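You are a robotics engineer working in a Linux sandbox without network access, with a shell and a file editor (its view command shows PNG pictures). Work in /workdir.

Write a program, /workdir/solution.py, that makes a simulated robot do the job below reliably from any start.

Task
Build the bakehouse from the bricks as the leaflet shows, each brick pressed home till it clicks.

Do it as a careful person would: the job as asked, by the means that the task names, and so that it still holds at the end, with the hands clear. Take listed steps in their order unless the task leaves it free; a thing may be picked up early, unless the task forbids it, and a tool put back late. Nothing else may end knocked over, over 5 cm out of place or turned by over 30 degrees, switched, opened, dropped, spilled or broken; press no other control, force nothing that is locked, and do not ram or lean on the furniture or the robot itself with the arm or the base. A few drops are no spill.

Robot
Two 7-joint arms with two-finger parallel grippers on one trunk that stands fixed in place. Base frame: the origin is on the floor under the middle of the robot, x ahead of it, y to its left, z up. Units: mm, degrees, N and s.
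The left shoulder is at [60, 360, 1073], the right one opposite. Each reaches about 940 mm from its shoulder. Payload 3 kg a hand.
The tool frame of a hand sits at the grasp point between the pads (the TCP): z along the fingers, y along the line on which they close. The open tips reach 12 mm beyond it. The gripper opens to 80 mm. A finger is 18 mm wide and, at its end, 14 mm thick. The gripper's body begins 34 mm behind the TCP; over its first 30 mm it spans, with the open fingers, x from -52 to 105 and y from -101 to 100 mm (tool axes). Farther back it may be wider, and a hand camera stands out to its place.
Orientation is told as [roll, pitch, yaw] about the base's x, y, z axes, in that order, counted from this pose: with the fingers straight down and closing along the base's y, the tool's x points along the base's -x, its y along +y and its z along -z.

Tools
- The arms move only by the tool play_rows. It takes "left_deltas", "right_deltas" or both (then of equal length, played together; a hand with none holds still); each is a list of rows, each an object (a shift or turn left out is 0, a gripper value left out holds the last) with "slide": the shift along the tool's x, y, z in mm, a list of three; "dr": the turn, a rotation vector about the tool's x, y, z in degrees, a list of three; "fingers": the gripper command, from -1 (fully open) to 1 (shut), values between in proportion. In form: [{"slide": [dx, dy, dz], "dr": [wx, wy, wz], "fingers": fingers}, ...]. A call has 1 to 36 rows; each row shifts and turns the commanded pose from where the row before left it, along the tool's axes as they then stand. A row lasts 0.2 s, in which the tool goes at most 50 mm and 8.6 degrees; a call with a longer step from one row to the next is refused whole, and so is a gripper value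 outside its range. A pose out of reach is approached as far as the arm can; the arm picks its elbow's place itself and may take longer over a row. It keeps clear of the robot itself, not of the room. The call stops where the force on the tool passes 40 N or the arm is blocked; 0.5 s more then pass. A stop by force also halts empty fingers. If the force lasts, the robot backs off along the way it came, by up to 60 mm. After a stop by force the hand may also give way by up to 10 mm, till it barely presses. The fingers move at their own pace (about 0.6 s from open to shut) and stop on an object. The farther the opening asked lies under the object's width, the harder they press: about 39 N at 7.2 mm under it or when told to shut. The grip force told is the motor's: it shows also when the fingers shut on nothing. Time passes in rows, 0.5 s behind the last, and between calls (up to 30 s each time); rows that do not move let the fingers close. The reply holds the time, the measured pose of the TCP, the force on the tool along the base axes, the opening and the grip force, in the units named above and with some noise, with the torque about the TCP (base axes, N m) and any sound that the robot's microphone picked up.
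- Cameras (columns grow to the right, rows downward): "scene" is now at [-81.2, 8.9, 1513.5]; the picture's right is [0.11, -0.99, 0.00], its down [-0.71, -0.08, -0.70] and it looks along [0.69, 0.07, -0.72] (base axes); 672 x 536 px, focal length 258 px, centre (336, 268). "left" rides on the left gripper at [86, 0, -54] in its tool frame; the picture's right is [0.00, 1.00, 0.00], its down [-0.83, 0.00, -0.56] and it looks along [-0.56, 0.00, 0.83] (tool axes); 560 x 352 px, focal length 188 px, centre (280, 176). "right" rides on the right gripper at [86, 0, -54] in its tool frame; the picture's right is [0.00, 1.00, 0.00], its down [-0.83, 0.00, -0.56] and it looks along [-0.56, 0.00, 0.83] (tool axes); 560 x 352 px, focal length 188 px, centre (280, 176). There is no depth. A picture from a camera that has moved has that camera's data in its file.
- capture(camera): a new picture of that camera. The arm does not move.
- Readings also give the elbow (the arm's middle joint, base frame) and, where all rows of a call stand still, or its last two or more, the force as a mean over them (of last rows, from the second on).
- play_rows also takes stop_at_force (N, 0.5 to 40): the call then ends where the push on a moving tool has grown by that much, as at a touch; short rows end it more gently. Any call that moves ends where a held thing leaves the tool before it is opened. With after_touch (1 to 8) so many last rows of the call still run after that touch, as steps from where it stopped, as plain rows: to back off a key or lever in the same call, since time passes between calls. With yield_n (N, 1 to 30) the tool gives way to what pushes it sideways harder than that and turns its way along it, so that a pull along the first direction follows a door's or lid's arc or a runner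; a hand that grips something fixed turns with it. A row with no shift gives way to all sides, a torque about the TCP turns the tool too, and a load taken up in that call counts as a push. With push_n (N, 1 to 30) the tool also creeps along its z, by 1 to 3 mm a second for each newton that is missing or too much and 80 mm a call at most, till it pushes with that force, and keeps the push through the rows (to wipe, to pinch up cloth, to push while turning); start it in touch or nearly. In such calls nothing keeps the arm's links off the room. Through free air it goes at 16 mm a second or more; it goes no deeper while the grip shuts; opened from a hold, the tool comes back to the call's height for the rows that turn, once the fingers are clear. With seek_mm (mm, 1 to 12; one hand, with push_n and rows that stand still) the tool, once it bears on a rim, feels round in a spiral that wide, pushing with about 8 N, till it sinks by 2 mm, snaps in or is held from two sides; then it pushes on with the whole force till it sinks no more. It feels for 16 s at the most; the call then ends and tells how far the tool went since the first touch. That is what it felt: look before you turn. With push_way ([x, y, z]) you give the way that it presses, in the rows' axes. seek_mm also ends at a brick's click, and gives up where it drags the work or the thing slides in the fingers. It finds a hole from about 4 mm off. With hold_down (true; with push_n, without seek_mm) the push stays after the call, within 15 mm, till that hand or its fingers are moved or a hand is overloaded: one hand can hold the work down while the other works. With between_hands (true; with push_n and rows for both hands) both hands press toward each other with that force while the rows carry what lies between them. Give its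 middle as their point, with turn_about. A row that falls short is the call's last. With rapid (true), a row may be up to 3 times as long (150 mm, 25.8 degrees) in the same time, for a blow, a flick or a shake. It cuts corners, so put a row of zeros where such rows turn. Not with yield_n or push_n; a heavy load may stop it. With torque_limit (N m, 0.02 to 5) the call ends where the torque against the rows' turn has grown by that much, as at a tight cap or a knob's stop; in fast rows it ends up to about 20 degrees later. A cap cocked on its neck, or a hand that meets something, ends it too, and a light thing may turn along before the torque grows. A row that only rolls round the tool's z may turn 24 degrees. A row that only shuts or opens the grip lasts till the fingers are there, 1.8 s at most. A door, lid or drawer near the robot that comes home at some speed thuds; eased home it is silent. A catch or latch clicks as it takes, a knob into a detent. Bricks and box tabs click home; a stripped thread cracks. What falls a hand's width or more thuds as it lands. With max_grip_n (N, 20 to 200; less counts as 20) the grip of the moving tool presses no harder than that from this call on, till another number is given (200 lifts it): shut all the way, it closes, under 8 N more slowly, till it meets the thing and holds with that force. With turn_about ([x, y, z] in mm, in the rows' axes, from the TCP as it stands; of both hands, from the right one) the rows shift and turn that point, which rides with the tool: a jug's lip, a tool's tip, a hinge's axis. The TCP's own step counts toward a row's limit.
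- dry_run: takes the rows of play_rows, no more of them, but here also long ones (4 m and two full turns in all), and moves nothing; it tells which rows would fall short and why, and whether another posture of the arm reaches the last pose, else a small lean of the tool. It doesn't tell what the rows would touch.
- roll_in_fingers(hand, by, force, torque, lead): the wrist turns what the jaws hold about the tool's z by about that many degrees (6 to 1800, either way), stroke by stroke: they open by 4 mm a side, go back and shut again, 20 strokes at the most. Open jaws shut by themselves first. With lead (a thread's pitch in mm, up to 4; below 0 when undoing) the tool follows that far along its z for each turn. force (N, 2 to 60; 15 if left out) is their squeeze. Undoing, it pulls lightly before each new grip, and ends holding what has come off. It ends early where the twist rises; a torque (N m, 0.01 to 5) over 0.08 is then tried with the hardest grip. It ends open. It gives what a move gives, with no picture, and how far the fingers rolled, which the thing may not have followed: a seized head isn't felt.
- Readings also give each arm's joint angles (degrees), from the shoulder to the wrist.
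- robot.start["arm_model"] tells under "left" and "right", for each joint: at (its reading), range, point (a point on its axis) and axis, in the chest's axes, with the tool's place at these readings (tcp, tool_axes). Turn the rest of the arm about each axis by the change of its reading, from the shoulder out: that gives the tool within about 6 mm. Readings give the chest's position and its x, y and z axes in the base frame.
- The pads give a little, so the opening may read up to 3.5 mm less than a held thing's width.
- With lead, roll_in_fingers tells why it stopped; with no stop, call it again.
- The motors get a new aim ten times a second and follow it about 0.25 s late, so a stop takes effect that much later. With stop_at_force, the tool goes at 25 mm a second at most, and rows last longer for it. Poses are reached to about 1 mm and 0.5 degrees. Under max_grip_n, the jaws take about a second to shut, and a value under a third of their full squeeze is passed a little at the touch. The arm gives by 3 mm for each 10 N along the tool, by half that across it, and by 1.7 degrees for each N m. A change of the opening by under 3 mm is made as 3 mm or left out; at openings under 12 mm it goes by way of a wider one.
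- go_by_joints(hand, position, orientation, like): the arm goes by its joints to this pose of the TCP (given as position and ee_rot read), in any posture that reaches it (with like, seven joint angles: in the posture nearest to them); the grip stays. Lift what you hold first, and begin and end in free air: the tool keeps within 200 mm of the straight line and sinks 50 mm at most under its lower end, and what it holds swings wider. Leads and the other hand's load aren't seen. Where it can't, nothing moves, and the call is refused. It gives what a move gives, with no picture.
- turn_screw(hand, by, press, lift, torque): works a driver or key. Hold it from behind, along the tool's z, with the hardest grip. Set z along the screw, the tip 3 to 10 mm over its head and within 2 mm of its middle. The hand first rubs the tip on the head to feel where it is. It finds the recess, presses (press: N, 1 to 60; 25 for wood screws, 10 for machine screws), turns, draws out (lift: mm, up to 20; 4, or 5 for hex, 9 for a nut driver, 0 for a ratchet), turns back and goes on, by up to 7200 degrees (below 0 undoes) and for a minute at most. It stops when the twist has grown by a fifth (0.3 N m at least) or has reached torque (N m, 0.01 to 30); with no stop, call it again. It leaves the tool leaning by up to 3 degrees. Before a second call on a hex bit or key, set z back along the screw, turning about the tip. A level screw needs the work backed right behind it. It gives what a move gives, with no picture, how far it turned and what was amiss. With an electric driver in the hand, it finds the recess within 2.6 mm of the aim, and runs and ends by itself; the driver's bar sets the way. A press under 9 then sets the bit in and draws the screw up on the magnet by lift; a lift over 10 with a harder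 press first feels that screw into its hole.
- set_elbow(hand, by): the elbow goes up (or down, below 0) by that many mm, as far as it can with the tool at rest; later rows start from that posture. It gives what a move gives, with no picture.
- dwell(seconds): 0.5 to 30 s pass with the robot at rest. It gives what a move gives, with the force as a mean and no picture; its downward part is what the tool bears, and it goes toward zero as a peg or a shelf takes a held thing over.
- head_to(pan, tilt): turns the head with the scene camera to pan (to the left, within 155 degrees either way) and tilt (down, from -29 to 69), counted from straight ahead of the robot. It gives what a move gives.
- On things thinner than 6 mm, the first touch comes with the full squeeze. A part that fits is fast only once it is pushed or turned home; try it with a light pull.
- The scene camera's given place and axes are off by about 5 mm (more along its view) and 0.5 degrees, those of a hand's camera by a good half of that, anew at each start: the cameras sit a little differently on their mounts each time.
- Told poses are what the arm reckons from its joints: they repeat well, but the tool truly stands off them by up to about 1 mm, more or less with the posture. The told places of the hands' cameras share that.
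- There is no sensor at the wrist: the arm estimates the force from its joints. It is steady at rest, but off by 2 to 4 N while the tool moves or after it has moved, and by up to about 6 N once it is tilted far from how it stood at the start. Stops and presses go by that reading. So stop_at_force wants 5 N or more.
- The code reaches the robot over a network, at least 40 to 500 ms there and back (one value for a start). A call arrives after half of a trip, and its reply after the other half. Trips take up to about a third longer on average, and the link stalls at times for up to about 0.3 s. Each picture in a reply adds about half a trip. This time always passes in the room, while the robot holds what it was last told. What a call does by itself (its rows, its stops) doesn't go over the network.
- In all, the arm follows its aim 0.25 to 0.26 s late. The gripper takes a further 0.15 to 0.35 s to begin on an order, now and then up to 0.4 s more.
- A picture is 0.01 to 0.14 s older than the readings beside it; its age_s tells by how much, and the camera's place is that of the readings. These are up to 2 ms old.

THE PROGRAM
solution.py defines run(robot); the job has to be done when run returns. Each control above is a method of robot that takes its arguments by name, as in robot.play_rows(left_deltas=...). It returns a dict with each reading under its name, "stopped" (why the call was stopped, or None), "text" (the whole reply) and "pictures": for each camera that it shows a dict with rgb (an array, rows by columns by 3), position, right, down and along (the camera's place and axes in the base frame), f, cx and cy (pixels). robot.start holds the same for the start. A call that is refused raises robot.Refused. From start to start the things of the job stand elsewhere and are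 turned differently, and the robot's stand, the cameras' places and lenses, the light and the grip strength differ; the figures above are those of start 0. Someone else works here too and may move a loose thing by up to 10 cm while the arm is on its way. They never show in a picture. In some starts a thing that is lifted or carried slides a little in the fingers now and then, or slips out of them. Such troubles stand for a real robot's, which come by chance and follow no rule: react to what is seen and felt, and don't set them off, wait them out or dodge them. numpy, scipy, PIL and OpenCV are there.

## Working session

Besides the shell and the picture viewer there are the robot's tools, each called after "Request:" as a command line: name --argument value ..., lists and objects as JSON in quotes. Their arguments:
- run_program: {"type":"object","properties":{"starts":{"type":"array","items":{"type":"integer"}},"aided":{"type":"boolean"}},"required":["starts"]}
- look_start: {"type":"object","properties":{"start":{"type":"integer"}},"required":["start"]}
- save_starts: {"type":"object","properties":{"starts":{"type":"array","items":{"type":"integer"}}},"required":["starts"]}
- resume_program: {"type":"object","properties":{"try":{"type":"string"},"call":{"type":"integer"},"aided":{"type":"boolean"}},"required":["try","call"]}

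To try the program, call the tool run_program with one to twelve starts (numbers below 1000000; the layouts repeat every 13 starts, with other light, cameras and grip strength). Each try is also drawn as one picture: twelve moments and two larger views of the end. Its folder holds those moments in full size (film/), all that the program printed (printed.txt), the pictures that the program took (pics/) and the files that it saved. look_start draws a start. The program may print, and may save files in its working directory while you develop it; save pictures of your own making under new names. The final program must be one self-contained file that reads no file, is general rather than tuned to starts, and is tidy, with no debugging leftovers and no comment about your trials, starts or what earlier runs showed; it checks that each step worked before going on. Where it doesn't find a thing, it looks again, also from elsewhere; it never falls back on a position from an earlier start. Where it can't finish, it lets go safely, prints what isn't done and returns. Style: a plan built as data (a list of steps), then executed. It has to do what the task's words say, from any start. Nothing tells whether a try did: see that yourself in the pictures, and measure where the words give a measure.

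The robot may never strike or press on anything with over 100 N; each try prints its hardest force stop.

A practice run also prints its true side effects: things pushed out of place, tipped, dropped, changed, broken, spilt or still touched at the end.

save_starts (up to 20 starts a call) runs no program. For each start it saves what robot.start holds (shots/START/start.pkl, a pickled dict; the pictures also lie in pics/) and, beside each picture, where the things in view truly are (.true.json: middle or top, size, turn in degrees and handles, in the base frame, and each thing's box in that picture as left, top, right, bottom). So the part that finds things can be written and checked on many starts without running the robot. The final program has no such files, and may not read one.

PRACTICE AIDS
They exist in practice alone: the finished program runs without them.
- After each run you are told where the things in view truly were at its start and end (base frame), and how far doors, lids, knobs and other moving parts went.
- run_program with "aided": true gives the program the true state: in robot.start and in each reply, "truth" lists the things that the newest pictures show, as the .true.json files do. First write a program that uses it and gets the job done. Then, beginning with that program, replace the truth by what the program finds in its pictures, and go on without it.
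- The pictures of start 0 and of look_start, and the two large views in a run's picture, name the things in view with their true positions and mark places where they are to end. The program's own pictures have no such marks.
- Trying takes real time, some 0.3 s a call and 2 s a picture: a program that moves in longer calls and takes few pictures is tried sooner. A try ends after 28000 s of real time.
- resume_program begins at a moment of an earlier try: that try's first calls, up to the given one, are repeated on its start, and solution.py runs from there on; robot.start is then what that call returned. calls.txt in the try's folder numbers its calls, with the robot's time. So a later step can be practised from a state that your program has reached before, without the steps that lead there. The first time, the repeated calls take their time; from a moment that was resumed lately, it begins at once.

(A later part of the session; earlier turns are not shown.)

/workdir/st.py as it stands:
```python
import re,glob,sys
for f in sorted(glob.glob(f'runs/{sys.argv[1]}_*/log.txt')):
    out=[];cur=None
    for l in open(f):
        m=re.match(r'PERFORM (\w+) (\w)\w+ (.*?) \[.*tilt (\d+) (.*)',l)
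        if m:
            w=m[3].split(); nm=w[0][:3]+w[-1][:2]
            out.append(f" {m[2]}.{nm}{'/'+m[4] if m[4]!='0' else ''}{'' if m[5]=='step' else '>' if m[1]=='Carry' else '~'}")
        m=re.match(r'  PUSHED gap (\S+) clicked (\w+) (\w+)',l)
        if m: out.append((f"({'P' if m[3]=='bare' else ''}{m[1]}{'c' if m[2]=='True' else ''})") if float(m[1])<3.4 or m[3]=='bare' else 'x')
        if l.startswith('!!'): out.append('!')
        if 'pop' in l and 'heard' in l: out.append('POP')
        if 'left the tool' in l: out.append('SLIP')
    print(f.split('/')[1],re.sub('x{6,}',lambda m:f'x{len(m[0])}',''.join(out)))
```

Request:
run_program --starts '[234,235,236,237,238,239,240,241,242,243,244,245]'

```text
start 234: the program ran to its end; ended at 1083 s after 483 calls; force stops 0; side effects: none; picture: runs/044_start234/film.png
truly, at the start (base frame, mm): green base plate middle [746.0, -206.0, 745.0], turned 83.0 degrees; orange two-by-two building plate middle [667.0, 221.0, 745.0], turned 88.0 degrees; grey two-by-two brick middle [850.0, -334.0, 752.0], turned 168.0 degrees; grey two-by-two brick middle [645.0, -71.0, 752.0], turned -35.0 degrees; white two-by-six arch brick middle [768.0, -23.0, 752.0], turned -157.0 degrees; white two-by-two brick middle [650.0, -327.0, 752.0], turned -71.0 degrees; white two-by-two brick middle [610.0, 193.0, 752.0], turned -96.0 degrees; brown two-by-eight building plate middle [642.0, 342.0, 745.0], turned -133.0 degrees; red two-by-two brick middle [777.0, -386.0, 752.0], turned -54.0 degrees; red two-by-three sloped brick middle [905.0, -138.0, 752.0], turned -146.0 degrees; red two-by-three sloped brick middle [647.0, -1.0, 752.0], turned 46.0 degrees; black two-by-two brick middle [714.0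, -327.0, 752.0], turned -91.0 degrees; brown two-by-two brick middle [804.0, 329.0, 752.0], turned -118.0 degrees; yellow two-by-two sloped brick middle [613.0, -233.0, 752.0], turned 36.0 degrees; white round brick middle [671.0, 133.0, 752.0], turned 126.0 degrees
truly, at the end (base frame, mm): green base plate middle [664.0, -156.0, 745.0], turned 84.0 degrees; orange two-by-two building plate middle [647.0, -170.0, 752.0], turned -6.0 degrees; grey two-by-two brick middle [650.0, -138.0, 758.0], turned 174.0 degrees; grey two-by-two brick middle [643.0, -202.0, 758.0], turned -96.0 degrees; white two-by-six arch brick middle [647.0, -170.0, 777.0], turned -96.0 degrees; white two-by-two brick middle [643.0, -202.0, 797.0], turned -6.0 degrees; white two-by-two brick middle [650.0, -138.0, 796.0], turned 174.0 degrees; brown two-by-eight building plate middle [647.0, -170.0, 809.0], turned -96.0 degrees; red two-by-two brick middle [647.0, -170.0, 822.0], turned -96.0 degrees; red two-by-three sloped brick middle [651.0, -130.0, 822.0], turned 84.0 degrees; red two-by-three sloped brick middle [642.0, -210.0, 822.0], turned -96.0 degrees; black two-by-two brick middle [647.0, -170.0, 841.0], turned -6.0 degrees; brown two-by-two brick middle [703.0, -96.0, 758.0], turned 174.0 degrees; yellow two-by-two sloped brick middle [703.0, -96.0, 777.0], turned 84.0 degrees; white round brick middle [639.0, -161.0, 861.0], turned 125.0 degrees

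start 235: the program ran to its end; ended at 971 s after 457 calls; force stops 0; side effects: none; picture: runs/044_start235/film.png
truly, at the start (base frame, mm): green base plate middle [782.0, -127.0, 745.0], turned 109.0 degrees; orange two-by-two building plate middle [647.0, 123.0, 745.0], turned 143.0 degrees; grey two-by-two brick middle [855.0, -332.0, 752.0], turned 49.0 degrees; grey two-by-two brick middle [868.0, -437.0, 752.0], turned 93.0 degrees; white two-by-six arch brick middle [659.0, 377.0, 752.0], turned 144.0 degrees; white two-by-two brick middle [644.0, -225.0, 752.0], turned -91.0 degrees; white two-by-two brick middle [916.0, 300.0, 752.0], turned 174.0 degrees; brown two-by-eight building plate middle [778.0, 90.0, 745.0], turned 25.0 degrees; red two-by-two brick middle [696.0, 11.0, 752.0], turned -170.0 degrees; red two-by-three sloped brick middle [618.0, 5.0, 752.0], turned -77.0 degrees; red two-by-three sloped brick middle [716.0, -453.0, 752.0], turned -24.0 degrees; black two-by-two brick middle [745.0, -349.0, 752.0], turned 173.0 degrees; brown two-by-two brick middle [626.0, 231.0, 752.0], turned 109.0 degrees; yellow two-by-two sloped brick middle [662.0, -111.0, 752.0], turned -177.0 degrees; white round brick middle [580.0, 153.0, 752.0], turned -88.0 degrees
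truly, at the end (base frame, mm): green base plate middle [720.0, -8.0, 745.0], turned 111.0 degrees; orange two-by-two building plate middle [729.0, 12.0, 752.0], turned 111.0 degrees; grey two-by-two brick middle [718.0, 42.0, 758.0], turned 21.0 degrees; grey two-by-two brick middle [740.0, -17.0, 758.0], turned 21.0 degrees; white two-by-six arch brick middle [729.0, 12.0, 777.0], turned 111.0 degrees; white two-by-two brick middle [718.0, 42.0, 796.0], turned -69.0 degrees; white two-by-two brick middle [740.0, -17.0, 796.0], turned -159.0 degrees; brown two-by-eight building plate middle [729.0, 12.0, 809.0], turned -69.0 degrees; red two-by-two brick middle [729.0, 12.0, 822.0], turned -159.0 degrees; red two-by-three sloped brick middle [715.0, 50.0, 822.0], turned 111.0 degrees; red two-by-three sloped brick middle [743.0, -25.0, 822.0], turned -69.0 degrees; black two-by-two brick middle [729.0, 12.0, 841.0], turned -159.0 degrees; brown two-by-two brick middle [713.0, -79.0, 758.0], turned -69.0 degrees; yellow two-by-two sloped brick middle [713.0, -79.0, 777.0], turned -69.0 degrees; white round brick middle [740.0, 8.0, 861.0], turned -96.0 degrees

start 236: the program ran to its end; ended at 1000 s after 458 calls; force stops 0; side effects: none; picture: runs/044_start236/film.png
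truly, at the start (base frame, mm): green base plate middle [749.0, -118.0, 745.0], turned 90.0 degrees; orange two-by-two building plate middle [738.0, 216.0, 745.0], turned 73.0 degrees; grey two-by-two brick middle [887.0, -268.0, 752.0], turned 36.0 degrees; grey two-by-two brick middle [727.0, -347.0, 752.0], turned 41.0 degrees; white two-by-six arch brick middle [888.0, -133.0, 752.0], turned -75.0 degrees; white two-by-two brick middle [616.0, -310.0, 752.0], turned -132.0 degrees; white two-by-two brick middle [655.0, 27.0, 752.0], turned 174.0 degrees; brown two-by-eight building plate middle [910.0, 169.0, 745.0], turned 153.0 degrees; red two-by-two brick middle [801.0, -406.0, 752.0], turned 173.0 degrees; red two-by-three sloped brick middle [680.0, -425.0, 752.0], turned 115.0 degrees; red two-by-three sloped brick middle [603.0, -415.0, 752.0], turned 1.0 degrees; black two-by-two brick middle [650.0, -501.0, 752.0], turned 97.0 degrees; brown two-by-two brick middle [659.0, 263.0, 752.0], turned 10.0 degrees; yellow two-by-two sloped brick middle [689.0, -264.0, 752.0], turned -67.0 degrees; white round brick middle [796.0, 190.0, 752.0], turned -148.0 degrees
truly, at the end (base frame, mm): green base plate middle [677.0, -103.0, 745.0], turned 90.0 degrees; orange two-by-two building plate middle [693.0, -87.0, 752.0], turned 0.0 degrees; grey two-by-two brick middle [692.0, -119.0, 758.0], turned 90.0 degrees; grey two-by-two brick middle [693.0, -55.0, 758.0], turned 0.0 degrees; white two-by-six arch brick middle [693.0, -87.0, 777.0], turned -90.0 degrees; white two-by-two brick middle [692.0, -119.0, 797.0], turned -90.0 degrees; white two-by-two brick middle [693.0, -55.0, 797.0], turned 180.0 degrees; brown two-by-eight building plate middle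 [693.0, -87.0, 809.0], turned 90.0 degrees; red two-by-two brick middle [693.0, -87.0, 822.0], turned -90.0 degrees; red two-by-three sloped brick middle [692.0, -127.0, 822.0], turned -90.0 degrees; red two-by-three sloped brick middle [693.0, -47.0, 822.0], turned 90.0 degrees; black two-by-two brick middle [693.0, -87.0, 841.0], turned 90.0 degrees; brown two-by-two brick middle [644.0, -166.0, 758.0], turned 180.0 degrees; yellow two-by-two sloped brick middle [644.0, -166.0, 777.0], turned -90.0 degrees; white round brick middle [701.0, -95.0, 861.0], turned -142.0 degrees

start 237: the program ran to its end; ended at 1058 s after 492 calls; force stops 0; side effects: none; picture: runs/044_start237/film.png
truly, at the start (base frame, mm): green base plate middle [715.0, 6.0, 745.0], turned -6.0 degrees; orange two-by-two building plate middle [669.0, 259.0, 745.0], turned 178.0 degrees; grey two-by-two brick middle [628.0, -456.0, 752.0], turned -81.0 degrees; grey two-by-two brick middle [730.0, -133.0, 752.0], turned -87.0 degrees; white two-by-six arch brick middle [619.0, 354.0, 752.0], turned -90.0 degrees; white two-by-two brick middle [722.0, -221.0, 752.0], turned -178.0 degrees; white two-by-two brick middle [787.0, 298.0, 752.0], turned 47.0 degrees; brown two-by-eight building plate middle [821.0, 155.0, 745.0], turned 164.0 degrees; red two-by-two brick middle [877.0, -172.0, 752.0], turned -152.0 degrees; red two-by-three sloped brick middle [855.0, -241.0, 752.0], turned 144.0 degrees; red two-by-three sloped brick middle [925.0, -285.0, 752.0], turned -97.0 degrees; black two-by-two brick middle [647.0, -335.0, 752.0], turned 69.0 degrees; brown two-by-two brick middle [612.0, 202.0, 752.0], turned -44.0 degrees; yellow two-by-two sloped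 brick middle [934.0, -492.0, 752.0], turned 133.0 degrees; white round brick middle [583.0, -1.0, 752.0], turned 141.0 degrees
truly, at the end (base frame, mm): green base plate middle [657.0, -34.0, 745.0], turned -11.0 degrees; orange two-by-two building plate middle [644.0, -15.0, 752.0], turned 79.0 degrees; grey two-by-two brick middle [676.0, -21.0, 758.0], turned 169.0 degrees; grey two-by-two brick middle [613.0, -9.0, 758.0], turned -11.0 degrees; white two-by-six arch brick middle [644.0, -15.0, 777.0], turned -11.0 degrees; white two-by-two brick middle [613.0, -9.0, 797.0], turned 169.0 degrees; white two-by-two brick middle [676.0, -21.0, 797.0], turned 79.0 degrees; brown two-by-eight building plate middle [644.0, -15.0, 809.0], turned 169.0 degrees; red two-by-two brick middle [644.0, -15.0, 822.0], turned 79.0 degrees; red two-by-three sloped brick middle [605.0, -8.0, 822.0], turned 169.0 degrees; red two-by-three sloped brick middle [684.0, -23.0, 822.0], turned -11.0 degrees; black two-by-two brick middle [644.0, -15.0, 841.0], turned 169.0 degrees; brown two-by-two brick middle [714.0, -77.0, 758.0], turned 79.0 degrees; yellow two-by-two sloped brick middle [714.0, -77.0, 777.0], turned -11.0 degrees; white round brick middle [654.0, -9.0, 861.0], turned 146.0 degrees

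start 238: the program ran to its end; ended at 1447 s after 647 calls; force stops 0; side effects: none; picture: runs/044_start238/film.png
truly, at the start (base frame, mm): green base plate middle [829.0, 22.0, 745.0], turned 178.0 degrees; orange two-by-two building plate middle [694.0, 166.0, 745.0], turned 158.0 degrees; grey two-by-two brick middle [837.0, -356.0, 752.0], turned -84.0 degrees; grey two-by-two brick middle [751.0, -163.0, 752.0], turned 7.0 degrees; white two-by-six arch brick middle [711.0, 376.0, 752.0], turned -107.0 degrees; white two-by-two brick middle [678.0, 29.0, 752.0], turned -42.0 degrees; white two-by-two brick middle [757.0, 145.0, 752.0], turned 32.0 degrees; brown two-by-eight building plate middle [883.0, 362.0, 745.0], turned -31.0 degrees; red two-by-two brick middle [597.0, -86.0, 752.0], turned 153.0 degrees; red two-by-three sloped brick middle [782.0, -102.0, 752.0], turned 133.0 degrees; red two-by-three sloped brick middle [672.0, -220.0, 752.0], turned 155.0 degrees; black two-by-two brick middle [748.0, -407.0, 752.0], turned -19.0 degrees; brown two-by-two brick middle [668.0, -59.0, 752.0], turned 14.0 degrees; yellow two-by-two sloped brick middle [686.0, -346.0, 752.0], turned 46.0 degrees; white round brick middle [611.0, 166.0, 752.0], turned -23.0 degrees
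truly, at the end (base frame, mm): green base plate middle [677.0, -79.0, 745.0], turned 177.0 degrees; orange two-by-two building plate middle [661.0, -62.0, 752.0], turned 87.0 degrees; grey two-by-two brick middle [693.0, -64.0, 758.0], turned -93.0 degrees; grey two-by-two brick middle [629.0, -61.0, 758.0], turned -3.0 degrees; white two-by-six arch brick middle [661.0, -62.0, 777.0], turned -3.0 degrees; white two-by-two brick middle [629.0, -61.0, 797.0], turned -3.0 degrees; white two-by-two brick middle [693.0, -64.0, 797.0], turned -3.0 degrees; brown two-by-eight building plate middle [661.0, -62.0, 809.0], turned -2.0 degrees; red two-by-two brick middle [661.0, -62.0, 822.0], turned 178.0 degrees; red two-by-three sloped brick middle [701.0, -64.0, 822.0], turned -3.0 degrees; red two-by-three sloped brick middle [621.0, -60.0, 822.0], turned 178.0 degrees; black two-by-two brick middle [661.0, -62.0, 841.0], turned 88.0 degrees; brown two-by-two brick middle [739.0, -114.0, 758.0], turned -93.0 degrees; yellow two-by-two sloped brick middle [739.0, -114.0, 777.0], turned -3.0 degrees; white round brick middle [670.0, -54.0, 861.0], turned -11.0 degrees
Trying again, since the white brick has left the fingers.
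Trying again, since the red slope met something on its way down.

start 239: the program ran to its end; ended at 2575 s after 1165 calls; force stops 0; side effects: none; picture: runs/044_start239/film.png
truly, at the start (base frame, mm): green base plate middle [780.0, 56.0, 745.0], turned 99.0 degrees; orange two-by-two building plate middle [632.0, 403.0, 745.0], turned -156.0 degrees; grey two-by-two brick middle [759.0, -250.0, 752.0], turned 58.0 degrees; grey two-by-two brick middle [759.0, -74.0, 752.0], turned 80.0 degrees; white two-by-six arch brick middle [614.0, 223.0, 752.0], turned 129.0 degrees; white two-by-two brick middle [690.0, -165.0, 752.0], turned 6.0 degrees; white two-by-two brick middle [768.0, 498.0, 752.0], turned 110.0 degrees; brown two-by-eight building plate middle [752.0, 285.0, 745.0], turned -165.0 degrees; red two-by-two brick middle [885.0, -116.0, 752.0], turned 146.0 degrees; red two-by-three sloped brick middle [628.0, -181.0, 752.0], turned -156.0 degrees; red two-by-three sloped brick middle [668.0, -4.0, 752.0], turned -42.0 degrees; black two-by-two brick middle [646.0, -292.0, 752.0], turned 172.0 degrees; brown two-by-two brick middle [706.0, 205.0, 752.0], turned -157.0 degrees; yellow two-by-two sloped brick middle [601.0, -99.0, 752.0], turned 65.0 degrees; white round brick middle [626.0, 82.0, 752.0], turned -172.0 degrees
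truly, at the end (base frame, mm): green base plate middle [726.0, -9.0, 745.0], turned 103.0 degrees; orange two-by-two building plate middle [739.0, 10.0, 752.0], turned -167.0 degrees; grey two-by-two brick middle [745.0, -22.0, 758.0], turned 103.0 degrees; grey two-by-two brick middle [732.0, 41.0, 758.0], turned -167.0 degrees; white two-by-six arch brick middle [738.0, 10.0, 777.0], turned 103.0 degrees; white two-by-two brick middle [731.0, 41.0, 797.0], turned 103.0 degrees; white two-by-two brick middle [745.0, -22.0, 797.0], turned 103.0 degrees; brown two-by-eight building plate middle [738.0, 10.0, 809.0], turned 103.0 degrees; red two-by-two brick middle [738.0, 10.0, 822.0], turned -167.0 degrees; red two-by-three sloped brick middle [747.0, -29.0, 822.0], turned -77.0 degrees; red two-by-three sloped brick middle [730.0, 49.0, 822.0], turned 103.0 degrees; black two-by-two brick middle [738.0, 10.0, 841.0], turned 103.0 degrees; brown two-by-two brick middle [709.0, -79.0, 758.0], turned 103.0 degrees; yellow two-by-two sloped brick middle [709.0, -79.0, 777.0], turned -77.0 degrees; white round brick middle [748.0, 4.0, 861.0], turned 157.0 degrees
Trying again, since the red slope doesn't go onto its studs.
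Trying again, since the red slope doesn't go onto its studs.
Trying again, since the black brick didn't stay on its studs.
Trying again, since no black brick is to be found.
Standing the fallen black brick up.

start 240: the program ran to its end; ended at 1380 s after 655 calls; force stops 0; side effects: none; picture: runs/044_start240/film.png
truly, at the start (base frame, mm): green base plate middle [842.0, -20.0, 745.0], turned -46.0 degrees; orange two-by-two building plate middle [587.0, 161.0, 745.0], turned -74.0 degrees; grey two-by-two brick middle [688.0, -9.0, 752.0], turned -145.0 degrees; grey two-by-two brick middle [606.0, 87.0, 752.0], turned -68.0 degrees; white two-by-six arch brick middle [715.0, 186.0, 752.0], turned 96.0 degrees; white two-by-two brick middle [685.0, -218.0, 752.0], turned -176.0 degrees; white two-by-two brick middle [656.0, 143.0, 752.0], turned 162.0 degrees; brown two-by-eight building plate middle [824.0, 214.0, 745.0], turned -143.0 degrees; red two-by-two brick middle [819.0, -372.0, 752.0], turned 155.0 degrees; red two-by-three sloped brick middle [618.0, -109.0, 752.0], turned 18.0 degrees; red two-by-three sloped brick middle [610.0, -39.0, 752.0], turned -97.0 degrees; black two-by-two brick middle [710.0, -135.0, 752.0], turned -29.0 degrees; brown two-by-two brick middle [717.0, 393.0, 752.0], turned -102.0 degrees; yellow two-by-two sloped brick middle [676.0, -387.0, 752.0], turned -152.0 degrees; white round brick middle [766.0, 117.0, 752.0], turned -82.0 degrees
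truly, at the end (base frame, mm): green base plate middle [732.0, -3.0, 745.0], turned -45.0 degrees; orange two-by-two building plate middle [732.0, 20.0, 752.0], turned -45.0 degrees; grey two-by-two brick middle [755.0, -3.0, 758.0], turned -45.0 degrees; grey two-by-two brick middle [710.0, 43.0, 758.0], turned 45.0 degrees; white two-by-six arch brick middle [732.0, 20.0, 777.0], turned 135.0 degrees; white two-by-two brick middle [755.0, -3.0, 796.0], turned -135.0 degrees; white two-by-two brick middle [710.0, 43.0, 796.0], turned 135.0 degrees; brown two-by-eight building plate middle [732.0, 20.0, 809.0], turned -45.0 degrees; red two-by-two brick middle [732.0, 20.0, 822.0], turned -135.0 degrees; red two-by-three sloped brick middle [760.0, -9.0, 822.0], turned -45.0 degrees; red two-by-three sloped brick middle [704.0, 48.0, 822.0], turned 135.0 degrees; black two-by-two brick middle [732.0, 20.0, 841.0], turned -45.0 degrees; brown two-by-two brick middle [754.0, -71.0, 758.0], turned 45.0 degrees; yellow two-by-two sloped brick middle [754.0, -71.0, 777.0], turned -45.0 degrees; white round brick middle [744.0, 20.0, 861.0], turned -55.0 degrees
Trying again, since the grey brick doesn't go onto its studs.
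Standing the fallen grey brick up.
Standing the fallen grey brick up.

start 241: the program ran to its end; ended at 1017 s after 456 calls; force stops 0; side effects: none; picture: runs/044_start241/film.png
truly, at the start (base frame, mm): green base plate middle [800.0, 67.0, 745.0], turned 8.0 degrees; orange two-by-two building plate middle [629.0, -95.0, 745.0], turned 36.0 degrees; grey two-by-two brick middle [785.0, -42.0, 752.0], turned 177.0 degrees; grey two-by-two brick middle [675.0, -18.0, 752.0], turned -178.0 degrees; white two-by-six arch brick middle [770.0, 209.0, 752.0], turned 26.0 degrees; white two-by-two brick middle [811.0, -415.0, 752.0], turned 148.0 degrees; white two-by-two brick middle [624.0, 298.0, 752.0], turned -159.0 degrees; brown two-by-eight building plate middle [643.0, 480.0, 745.0], turned 149.0 degrees; red two-by-two brick middle [729.0, -153.0, 752.0], turned -163.0 degrees; red two-by-three sloped brick middle [699.0, -329.0, 752.0], turned -151.0 degrees; red two-by-three sloped brick middle [615.0, 56.0, 752.0], turned -172.0 degrees; black two-by-two brick middle [923.0, -196.0, 752.0], turned -108.0 degrees; brown two-by-two brick middle [862.0, 304.0, 752.0], turned 170.0 degrees; yellow two-by-two sloped brick middle [612.0, -20.0, 752.0], turned -172.0 degrees; white round brick middle [579.0, 245.0, 752.0], turned 117.0 degrees
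truly, at the end (base frame, mm): green base plate middle [659.0, 111.0, 745.0], turned 10.0 degrees; orange two-by-two building plate middle [640.0, 124.0, 752.0], turned 10.0 degrees; grey two-by-two brick middle [671.0, 130.0, 758.0], turned 10.0 degrees; grey two-by-two brick middle [608.0, 118.0, 758.0], turned -170.0 degrees; white two-by-six arch brick middle [640.0, 124.0, 777.0], turned 10.0 degrees; white two-by-two brick middle [671.0, 130.0, 797.0], turned 10.0 degrees; white two-by-two brick middle [608.0, 118.0, 797.0], turned 100.0 degrees; brown two-by-eight building plate middle [640.0, 124.0, 809.0], turned -170.0 degrees; red two-by-two brick middle [640.0, 124.0, 822.0], turned -170.0 degrees; red two-by-three sloped brick middle [679.0, 131.0, 822.0], turned 10.0 degrees; red two-by-three sloped brick middle [601.0, 117.0, 822.0], turned -170.0 degrees; black two-by-two brick middle [640.0, 124.0, 841.0], turned -80.0 degrees; brown two-by-two brick middle [727.0, 91.0, 758.0], turned 10.0 degrees; yellow two-by-two sloped brick middle [727.0, 91.0, 777.0], turned 10.0 degrees; white round brick middle [646.0, 133.0, 861.0], turned 115.0 degrees

start 242: the program ran to its end; ended at 937 s after 472 calls; force stops 1, the hardest at 40 N; side effects: none; picture: runs/044_start242/film.png
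truly, at the start (base frame, mm): green base plate middle [820.0, 190.0, 745.0], turned -174.0 degrees; orange two-by-two building plate middle [773.0, -35.0, 745.0], turned -166.0 degrees; grey two-by-two brick middle [844.0, -19.0, 752.0], turned -93.0 degrees; grey two-by-two brick middle [809.0, -305.0, 752.0], turned 44.0 degrees; white two-by-six arch brick middle [716.0, 393.0, 752.0], turned 86.0 degrees; white two-by-two brick middle [740.0, 46.0, 752.0], turned 101.0 degrees; white two-by-two brick middle [670.0, 280.0, 752.0], turned -146.0 degrees; brown two-by-eight building plate middle [630.0, 392.0, 745.0], turned -108.0 degrees; red two-by-two brick middle [809.0, -226.0, 752.0], turned 79.0 degrees; red two-by-three sloped brick middle [696.0, -251.0, 752.0], turned -122.0 degrees; red two-by-three sloped brick middle [611.0, -166.0, 752.0], turned -151.0 degrees; black two-by-two brick middle [879.0, 39.0, 752.0], turned -58.0 degrees; brown two-by-two brick middle [657.0, 178.0, 752.0], turned -162.0 degrees; yellow two-by-two sloped brick middle [792.0, -104.0, 752.0], turned -39.0 degrees; white round brick middle [887.0, 390.0, 752.0], turned -136.0 degrees
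truly, at the end (base frame, mm): green base plate middle [661.0, 153.0, 745.0], turned -173.0 degrees; orange two-by-two building plate middle [643.0, 167.0, 752.0], turned -173.0 degrees; grey two-by-two brick middle [611.0, 163.0, 758.0], turned -83.0 degrees; grey two-by-two brick middle [675.0, 171.0, 758.0], turned 97.0 degrees; white two-by-six arch brick middle [643.0, 167.0, 777.0], turned -173.0 degrees; white two-by-two brick middle [675.0, 171.0, 797.0], turned -173.0 degrees; white two-by-two brick middle [611.0, 163.0, 797.0], turned 97.0 degrees; brown two-by-eight building plate middle [643.0, 167.0, 809.0], turned 7.0 degrees; red two-by-two brick middle [643.0, 167.0, 822.0], turned -173.0 degrees; red two-by-three sloped brick middle [683.0, 172.0, 822.0], turned 7.0 degrees; red two-by-three sloped brick middle [603.0, 162.0, 822.0], turned -173.0 degrees; black two-by-two brick middle [643.0, 167.0, 841.0], turned -173.0 degrees; brown two-by-two brick middle [728.0, 129.0, 758.0], turned -173.0 degrees; yellow two-by-two sloped brick middle [728.0, 129.0, 777.0], turned 7.0 degrees; white round brick middle [650.0, 176.0, 861.0], turned -35.0 degrees

start 243: the program ran to its end; ended at 1116 s after 483 calls; force stops 0; side effects: none; picture: runs/044_start243/film.png
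truly, at the start (base frame, mm): green base plate middle [629.0, -289.0, 745.0], turned -90.0 degrees; orange two-by-two building plate middle [832.0, 298.0, 745.0], turned -47.0 degrees; grey two-by-two brick middle [595.0, -432.0, 752.0], turned -100.0 degrees; grey two-by-two brick middle [778.0, -80.0, 752.0], turned 114.0 degrees; white two-by-six arch brick middle [831.0, 5.0, 752.0], turned 52.0 degrees; white two-by-two brick middle [786.0, -281.0, 752.0], turned -147.0 degrees; white two-by-two brick middle [695.0, 239.0, 752.0], turned 61.0 degrees; brown two-by-eight building plate middle [643.0, 361.0, 745.0], turned 93.0 degrees; red two-by-two brick middle [654.0, -521.0, 752.0], turned 6.0 degrees; red two-by-three sloped brick middle [706.0, -99.0, 752.0], turned 135.0 degrees; red two-by-three sloped brick middle [798.0, -192.0, 752.0], turned 15.0 degrees; black two-by-two brick middle [759.0, -525.0, 752.0], turned -67.0 degrees; brown two-by-two brick middle [748.0, 51.0, 752.0], turned -133.0 degrees; yellow two-by-two sloped brick middle [861.0, -451.0, 752.0], turned -35.0 degrees; white round brick middle [588.0, -52.0, 752.0], turned 157.0 degrees
truly, at the end (base frame, mm): green base plate middle [673.0, -116.0, 745.0], turned -90.0 degrees; orange two-by-two building plate middle [689.0, -100.0, 752.0], turned 0.0 degrees; grey two-by-two brick middle [689.0, -132.0, 758.0], turned -90.0 degrees; grey two-by-two brick middle [689.0, -68.0, 758.0], turned 180.0 degrees; white two-by-six arch brick middle [689.0, -100.0, 777.0], turned 90.0 degrees; white two-by-two brick middle [689.0, -68.0, 796.0], turned 180.0 degrees; white two-by-two brick middle [689.0, -132.0, 797.0], turned 0.0 degrees; brown two-by-eight building plate middle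 [689.0, -100.0, 809.0], turned 90.0 degrees; red two-by-two brick middle [689.0, -100.0, 822.0], turned 90.0 degrees; red two-by-three sloped brick middle [689.0, -140.0, 822.0], turned -90.0 degrees; red two-by-three sloped brick middle [689.0, -60.0, 822.0], turned 90.0 degrees; black two-by-two brick middle [689.0, -100.0, 841.0], turned 0.0 degrees; brown two-by-two brick middle [641.0, -180.0, 758.0], turned 180.0 degrees; yellow two-by-two sloped brick middle [641.0, -180.0, 777.0], turned -90.0 degrees; white round brick middle [697.0, -108.0, 861.0], turned -146.0 degrees

start 244: the program ran to its end; ended at 1009 s after 511 calls; force stops 0; side effects: none; picture: runs/044_start244/film.png
truly, at the start (base frame, mm): green base plate middle [797.0, 141.0, 745.0], turned -26.0 degrees; orange two-by-two building plate middle [620.0, 339.0, 745.0], turned -104.0 degrees; grey two-by-two brick middle [859.0, -395.0, 752.0], turned 80.0 degrees; grey two-by-two brick middle [813.0, -36.0, 752.0], turned -142.0 degrees; white two-by-six arch brick middle [754.0, -155.0, 752.0], turned 104.0 degrees; white two-by-two brick middle [673.0, -24.0, 752.0], turned -83.0 degrees; white two-by-two brick middle [665.0, 246.0, 752.0], turned -7.0 degrees; brown two-by-eight building plate middle [775.0, 346.0, 745.0], turned -7.0 degrees; red two-by-two brick middle [668.0, -232.0, 752.0], turned -131.0 degrees; red two-by-three sloped brick middle [605.0, 115.0, 752.0], turned 112.0 degrees; red two-by-three sloped brick middle [731.0, -354.0, 752.0], turned -80.0 degrees; black two-by-two brick middle [886.0, -44.0, 752.0], turned 74.0 degrees; brown two-by-two brick middle [598.0, 44.0, 752.0], turned -174.0 degrees; yellow two-by-two sloped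 brick middle [852.0, -264.0, 752.0], turned -26.0 degrees; white round brick middle [620.0, -70.0, 752.0], turned -102.0 degrees
truly, at the end (base frame, mm): green base plate middle [676.0, 23.0, 745.0], turned -24.0 degrees; orange two-by-two building plate middle [668.0, 44.0, 752.0], turned -114.0 degrees; grey two-by-two brick middle [697.0, 31.0, 758.0], turned 66.0 degrees; grey two-by-two brick middle [639.0, 57.0, 758.0], turned -25.0 degrees; white two-by-six arch brick middle [668.0, 44.0, 777.0], turned 156.0 degrees; white two-by-two brick middle [639.0, 57.0, 796.0], turned -114.0 degrees; white two-by-two brick middle [697.0, 31.0, 797.0], turned -24.0 degrees; brown two-by-eight building plate middle [668.0, 44.0, 809.0], turned -24.0 degrees; red two-by-two brick middle [668.0, 44.0, 822.0], turned 156.0 degrees; red two-by-three sloped brick middle [632.0, 60.0, 822.0], turned 155.0 degrees; red two-by-three sloped brick middle [705.0, 27.0, 822.0], turned -24.0 degrees; black two-by-two brick middle [668.0, 44.0, 841.0], turned 155.0 degrees; brown two-by-two brick middle [721.0, -33.0, 758.0], turned 155.0 degrees; yellow two-by-two sloped brick middle [721.0, -33.0, 777.0], turned -25.0 degrees; white round brick middle [679.0, 48.0, 861.0], turned -105.0 degrees

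start 245: the program ran to its end; ended at 906 s after 443 calls; force stops 0; side effects: none; picture: runs/044_start245/film.png
truly, at the start (base frame, mm): green base plate middle [800.0, -92.0, 745.0], turned 136.0 degrees; orange two-by-two building plate middle [788.0, 176.0, 745.0], turned 21.0 degrees; grey two-by-two brick middle [658.0, -24.0, 752.0], turned 164.0 degrees; grey two-by-two brick middle [656.0, -105.0, 752.0], turned -80.0 degrees; white two-by-six arch brick middle [802.0, 435.0, 752.0], turned 31.0 degrees; white two-by-two brick middle [692.0, -384.0, 752.0], turned -48.0 degrees; white two-by-two brick middle [737.0, 41.0, 752.0], turned -56.0 degrees; brown two-by-eight building plate middle [626.0, 174.0, 745.0], turned -97.0 degrees; red two-by-two brick middle [733.0, -322.0, 752.0], turned 131.0 degrees; red two-by-three sloped brick middle [595.0, -130.0, 752.0], turned 12.0 degrees; red two-by-three sloped brick middle [850.0, -318.0, 752.0], turned -14.0 degrees; black two-by-two brick middle [743.0, -229.0, 752.0], turned -60.0 degrees; brown two-by-two brick middle [634.0, 361.0, 752.0], turned 4.0 degrees; yellow two-by-two sloped brick middle [665.0, -262.0, 752.0], turned -47.0 degrees; white round brick middle [770.0, 279.0, 752.0], turned -31.0 degrees
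truly, at the end (base frame, mm): green base plate middle [689.0, 7.0, 745.0], turned 137.0 degrees; orange two-by-two building plate middle [688.0, 30.0, 752.0], turned 47.0 degrees; grey two-by-two brick middle [711.0, 8.0, 758.0], turned 137.0 degrees; grey two-by-two brick middle [664.0, 52.0, 758.0], turned 47.0 degrees; white two-by-six arch brick middle [688.0, 30.0, 777.0], turned -43.0 degrees; white two-by-two brick middle [711.0, 8.0, 797.0], turned 47.0 degrees; white two-by-two brick middle [664.0, 52.0, 797.0], turned 47.0 degrees; brown two-by-eight building plate middle [688.0, 30.0, 809.0], turned -43.0 degrees; red two-by-two brick middle [688.0, 30.0, 822.0], turned 137.0 degrees; red two-by-three sloped brick middle [658.0, 57.0, 822.0], turned 137.0 degrees; red two-by-three sloped brick middle [717.0, 3.0, 822.0], turned -43.0 degrees; black two-by-two brick middle [688.0, 30.0, 841.0], turned -43.0 degrees; brown two-by-two brick middle [714.0, -60.0, 758.0], turned -133.0 degrees; yellow two-by-two sloped brick middle [714.0, -60.0, 777.0], turned -43.0 degrees; white round brick middle [699.0, 30.0, 861.0], turned 28.0 degrees
```

```bash
cd /workdir; ls; cat build.sh; wc -l src/*.py; export OMP_NUM_THREADS=1 OPENBLAS_NUM_THREADS=1; python st.py 044
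```

```text
__pycache__
build.sh
col.py
colrows.pkl
dev.py
drops.json
ed.py
geo.py
gm.py
lib0.py
mont.py
pics
probes
rectleaf.py
resume.txt
round_rows.pkl
runs
seatdata.py
seg.py
shots
simplan.py
solution.py
src
src_024
src_026
src_031
src_033
src_034
src_036
src_038
src_044
st.py
start0
t1.py
t10.py
t11.py
t12.py
t13.py
t14.py
t15.py
t16.py
t17.py
t18.py
t19.py
t2.py
t20.py
t21.py
t22.py
t23.py
t24.py
t25.py
t26.py
t27.py
t28.py
t29.py
t3.py
t30.py
t31.py
t32.py
t33.py
t34.py
t35.py
t36.py
t37.py
t38.py
t39.py
t4.py
t40.py
t41.py
t42.py
t43.py
t44.py
t45.py
t46.py
t47.py
t48.py
t49.py
t5.py
t50.py
t6.py
t7.py
t8.py
t9.py
vis0.py
work
#!/bin/bash
# usage: build.sh [extra files...]
cd /workdir
python - "$@" <<'P'
import glob,sys
parts=[open(f).read().strip('\n') for f in sorted(glob.glob('src/[a-y]_*.py'))+sys.argv[1:]]
open('solution.py','w').write('\n\n\n'.join(parts)+'\n')
P
python -m py_compile solution.py
   204 src/a_model.py
   550 src/b_vision.py
   287 src/c_arm.py
   165 src/d_map.py
   381 src/e_planner.py
   602 src/f_builder.py
  2189 total
044_start234  r.yelsl> r.grebr> r.grepl~ r.redsl/45~ l.orapl(2.0)(P-0.1c) r.grebr(-0.0c) r.grebr(0.2c) r.whiar(-0.1c) r.whibr(0.1c) l.whibr(-0.1c) l.lonpl(-0.1c) r.redbrx(0.3c) r.redsl(0.3c) r.redsl/15> r.redsl(0.0c) r.blabr(-0.0c) l.brobr/15(2.21c)POP(P0.0c) l.whibrxPOP(0.3c)(P0.0c) r.yelsl/15(-0.11c)
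044_start235  r.redbr> l.lonpl> r.grepl~ l.whibr/25> l.orapl(1.3)(P0.75c) r.grebr(0.1c) r.grebr/15(0.39c) l.redsl> l.whiar(-0.01c) r.whibr(0.2c) l.whibr(0.0c) l.lonpl(0.3c) l.redbr(0.0c) r.redsl(0.1c) r.redsl(0.3c) r.blabr(0.5c) l.brobr/15(0.19c) l.whibr(-0.3c) r.yelsl/15(0.29c)
044_start236  r.grepl~ r.whiar/35~ l.orapl(1.7)(P0.5c) r.grebr(0.1c) r.grebr/15(-0.39c) r.whiar(0.2c) r.whibr(0.1c) r.whibr(0.5c) l.lonpl/15> l.lonpl(-0.2)(P0.6c) r.redbr/15(0.31c) r.redsl(0.5) r.redsl(0.3c) r.blabr(0.4c) l.brobr/15(-0.13c) l.whibr(0.0c) r.yelsl/15(-0.71c)
044_start237  r.whibr> r.grepl~ r.redsl/35~ r.yelsl/45~ r.yelsl/25> l.orapl(1.5)(P-0.05c) r.grebrx(P0.35) r.grebr(-0.2c) l.whiar(1.4c) r.whibr(0.1c) l.whibr(-0.4c) l.lonpl(0.1c) r.redbr/15(0.19c) r.redsl/15> r.redsl(0.0c) r.redsl(0.5)(P0.35)(P0.65)(P0.55c) r.blabr(0.3c) r.brobr/15(-0.21c) l.whibrPOP(0.0c) r.yelsl/15(0.09c)
044_start238  r.grebr> r.brobr> l.whibr> r.redbr> l.grepl/25~ l.orapl(1.1)(P0.25c) r.grebr(0.1c) r.grebr(-0.51c) l.whiar(0.2c) r.whibr(0.3c) l.whibrSLIP! l.whibr(-0.1c) l.lonpl/15> l.lonpl(0.3c) r.redbrx(0.2c) r.redsl! r.redsl(0.1c) r.redsl/15> r.redsl(-0.1)(P-0.05)(P-0.15)(P0.45c) r.blabr(0.6c) r.brobr/15(-0.71c) l.whibrxx(-0.3c) r.yelsl/15(0.09c)
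044_start239  l.redsl> r.grebr> l.grepl~ r.redbr/35~ l.orapl(1.3)(P0.35c) r.grebr(-2.83c)(P-0.05) r.grebr(-0.0c) l.whiar(0.2c) r.whibr(-0.4c) l.whibr(-0.2c) l.lonpl(0.0c) r.redbr/15(1.28)(P0.15c) r.redsl(-3.24c)(P0.15) r.redsl(1.03)(P4.05)(P4.25)(1.03)(P3.95)(P4.25)xxxx! r.redsl(1.34)(P4.25)(P4.15)(1.41)(P5.15)(P4.25)xxxx! r.redsl(1.07)(P0.35)(P0.15)(P0.55c) r.blabr(0.29)(P3.95)(P4.25)(0.31)(P4.05)(P3.95)(0.32)(P4.15)(P4.25)!!(P4.45)(P4.45)! l.blabr(-0.1c) l.brobr/15(0.09c) l.whibr(0.2c) r.yelsl/15(-0.11c)
044_start240  r.grebr> r.grepl/25~ r.orapl(2.8)(P1.6c)(P0.7) l.grebr(0.2c) r.whibr> r.grebrxxxx!!! r.grebr(0.2c) l.whiar(-0.1c) l.whibr(0.1c) r.whibr(-0.1c) l.lonpl(0.2c) r.redbr(-0.7c) r.redsl(0.5c) l.redsl(0.1c) r.blabr(-0.0c) l.brobr> r.brobr/15(0.39c) l.whibr(-0.3c) r.yelsl/15(0.01c)
044_start241  l.whiar> r.redsl> l.grepl/15~ r.blabr/45> l.orapl(3.3)(P0.25c) r.grebr(-0.3c) r.grebr(-0.72c) l.whiar(0.2c) l.whibr(-0.1c) r.whibr(-0.1c) l.lonpl(-0.0c) r.redbr(0.0c) r.redsl(0.1c) r.redsl(-0.2c) r.blabrx(0.22c) l.brobr/15(-0.11c) l.whibr(-0.0c) l.yelsl/15(0.29c)
044_start242  l.brobr> l.grepl~ r.grebr/25> l.blabr/45~ r.orapl(1.3)(P0.15c) r.grebr(0.2c) r.grebr/15(0.09c) l.whiar(0.3c) l.whibr(0.0c) l.whibr(0.3c) l.lonpl(-1.0c) r.redbr(-0.3c) r.redsl(2.3c)(P0.15) r.redsl> l.redsl(-0.5c) r.blabr/25> l.blabr(0.2c) l.brobr/15(-0.11c) l.whibr/15(-0.1c) r.yelsl> l.yelsl/15(0.09c)
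044_start243  r.redsl> r.grepl~ l.orapl(1.5)(P0.15c) r.grebr(-1.4c) r.grebr(0.2c) r.whiar/15> l.whiar(0.2c) r.whibr(-0.5c) l.whibr/15(-0.11c) l.lonpl(-0.1c) r.redbr(0.0c) r.redsl(-0.4c) r.redsl(0.3c) r.blabr(-0.1c) l.brobr/15(0.09c) r.whibr(-0.1c) r.yelsl/15> r.yelsl/15(0.11c)
044_start244  l.redsl> l.brobr> r.whibr> l.grepl~ r.blabr/45~ l.orapl(1.9)(P0.0c) r.blabr/15> r.grebr/15(-0.11c) r.grebr/15(2.29c)(P0.8) r.whiar(0.0c) r.whibr(0.4c) l.whibr(0.0c) l.lonpl(-0.9c) r.redbr(0.1c) l.redsl(-0.66c) r.redsl(0.1c) r.blabr(0.4c) l.brobr/15(0.49c) r.whibr(0.1c) r.yelsl/15> r.yelsl> r.yelsl/15(-0.01c)
044_start245  r.grebr> l.whibr> r.grepl~ l.orapl(1.7)(P0.25c) l.grebr(0.1c) l.grebr(0.01c) l.whiar(0.1c) l.whibr(-0.0c) r.whibr(0.2c) l.lonpl(-0.0c) r.redbr(0.4c) l.redsl(-0.0c) r.redsl(0.3c) r.blabr(-0.1c) l.brobr/15(-0.31c) l.whibr(-0.1c) r.yelsl/15(0.19c)
```

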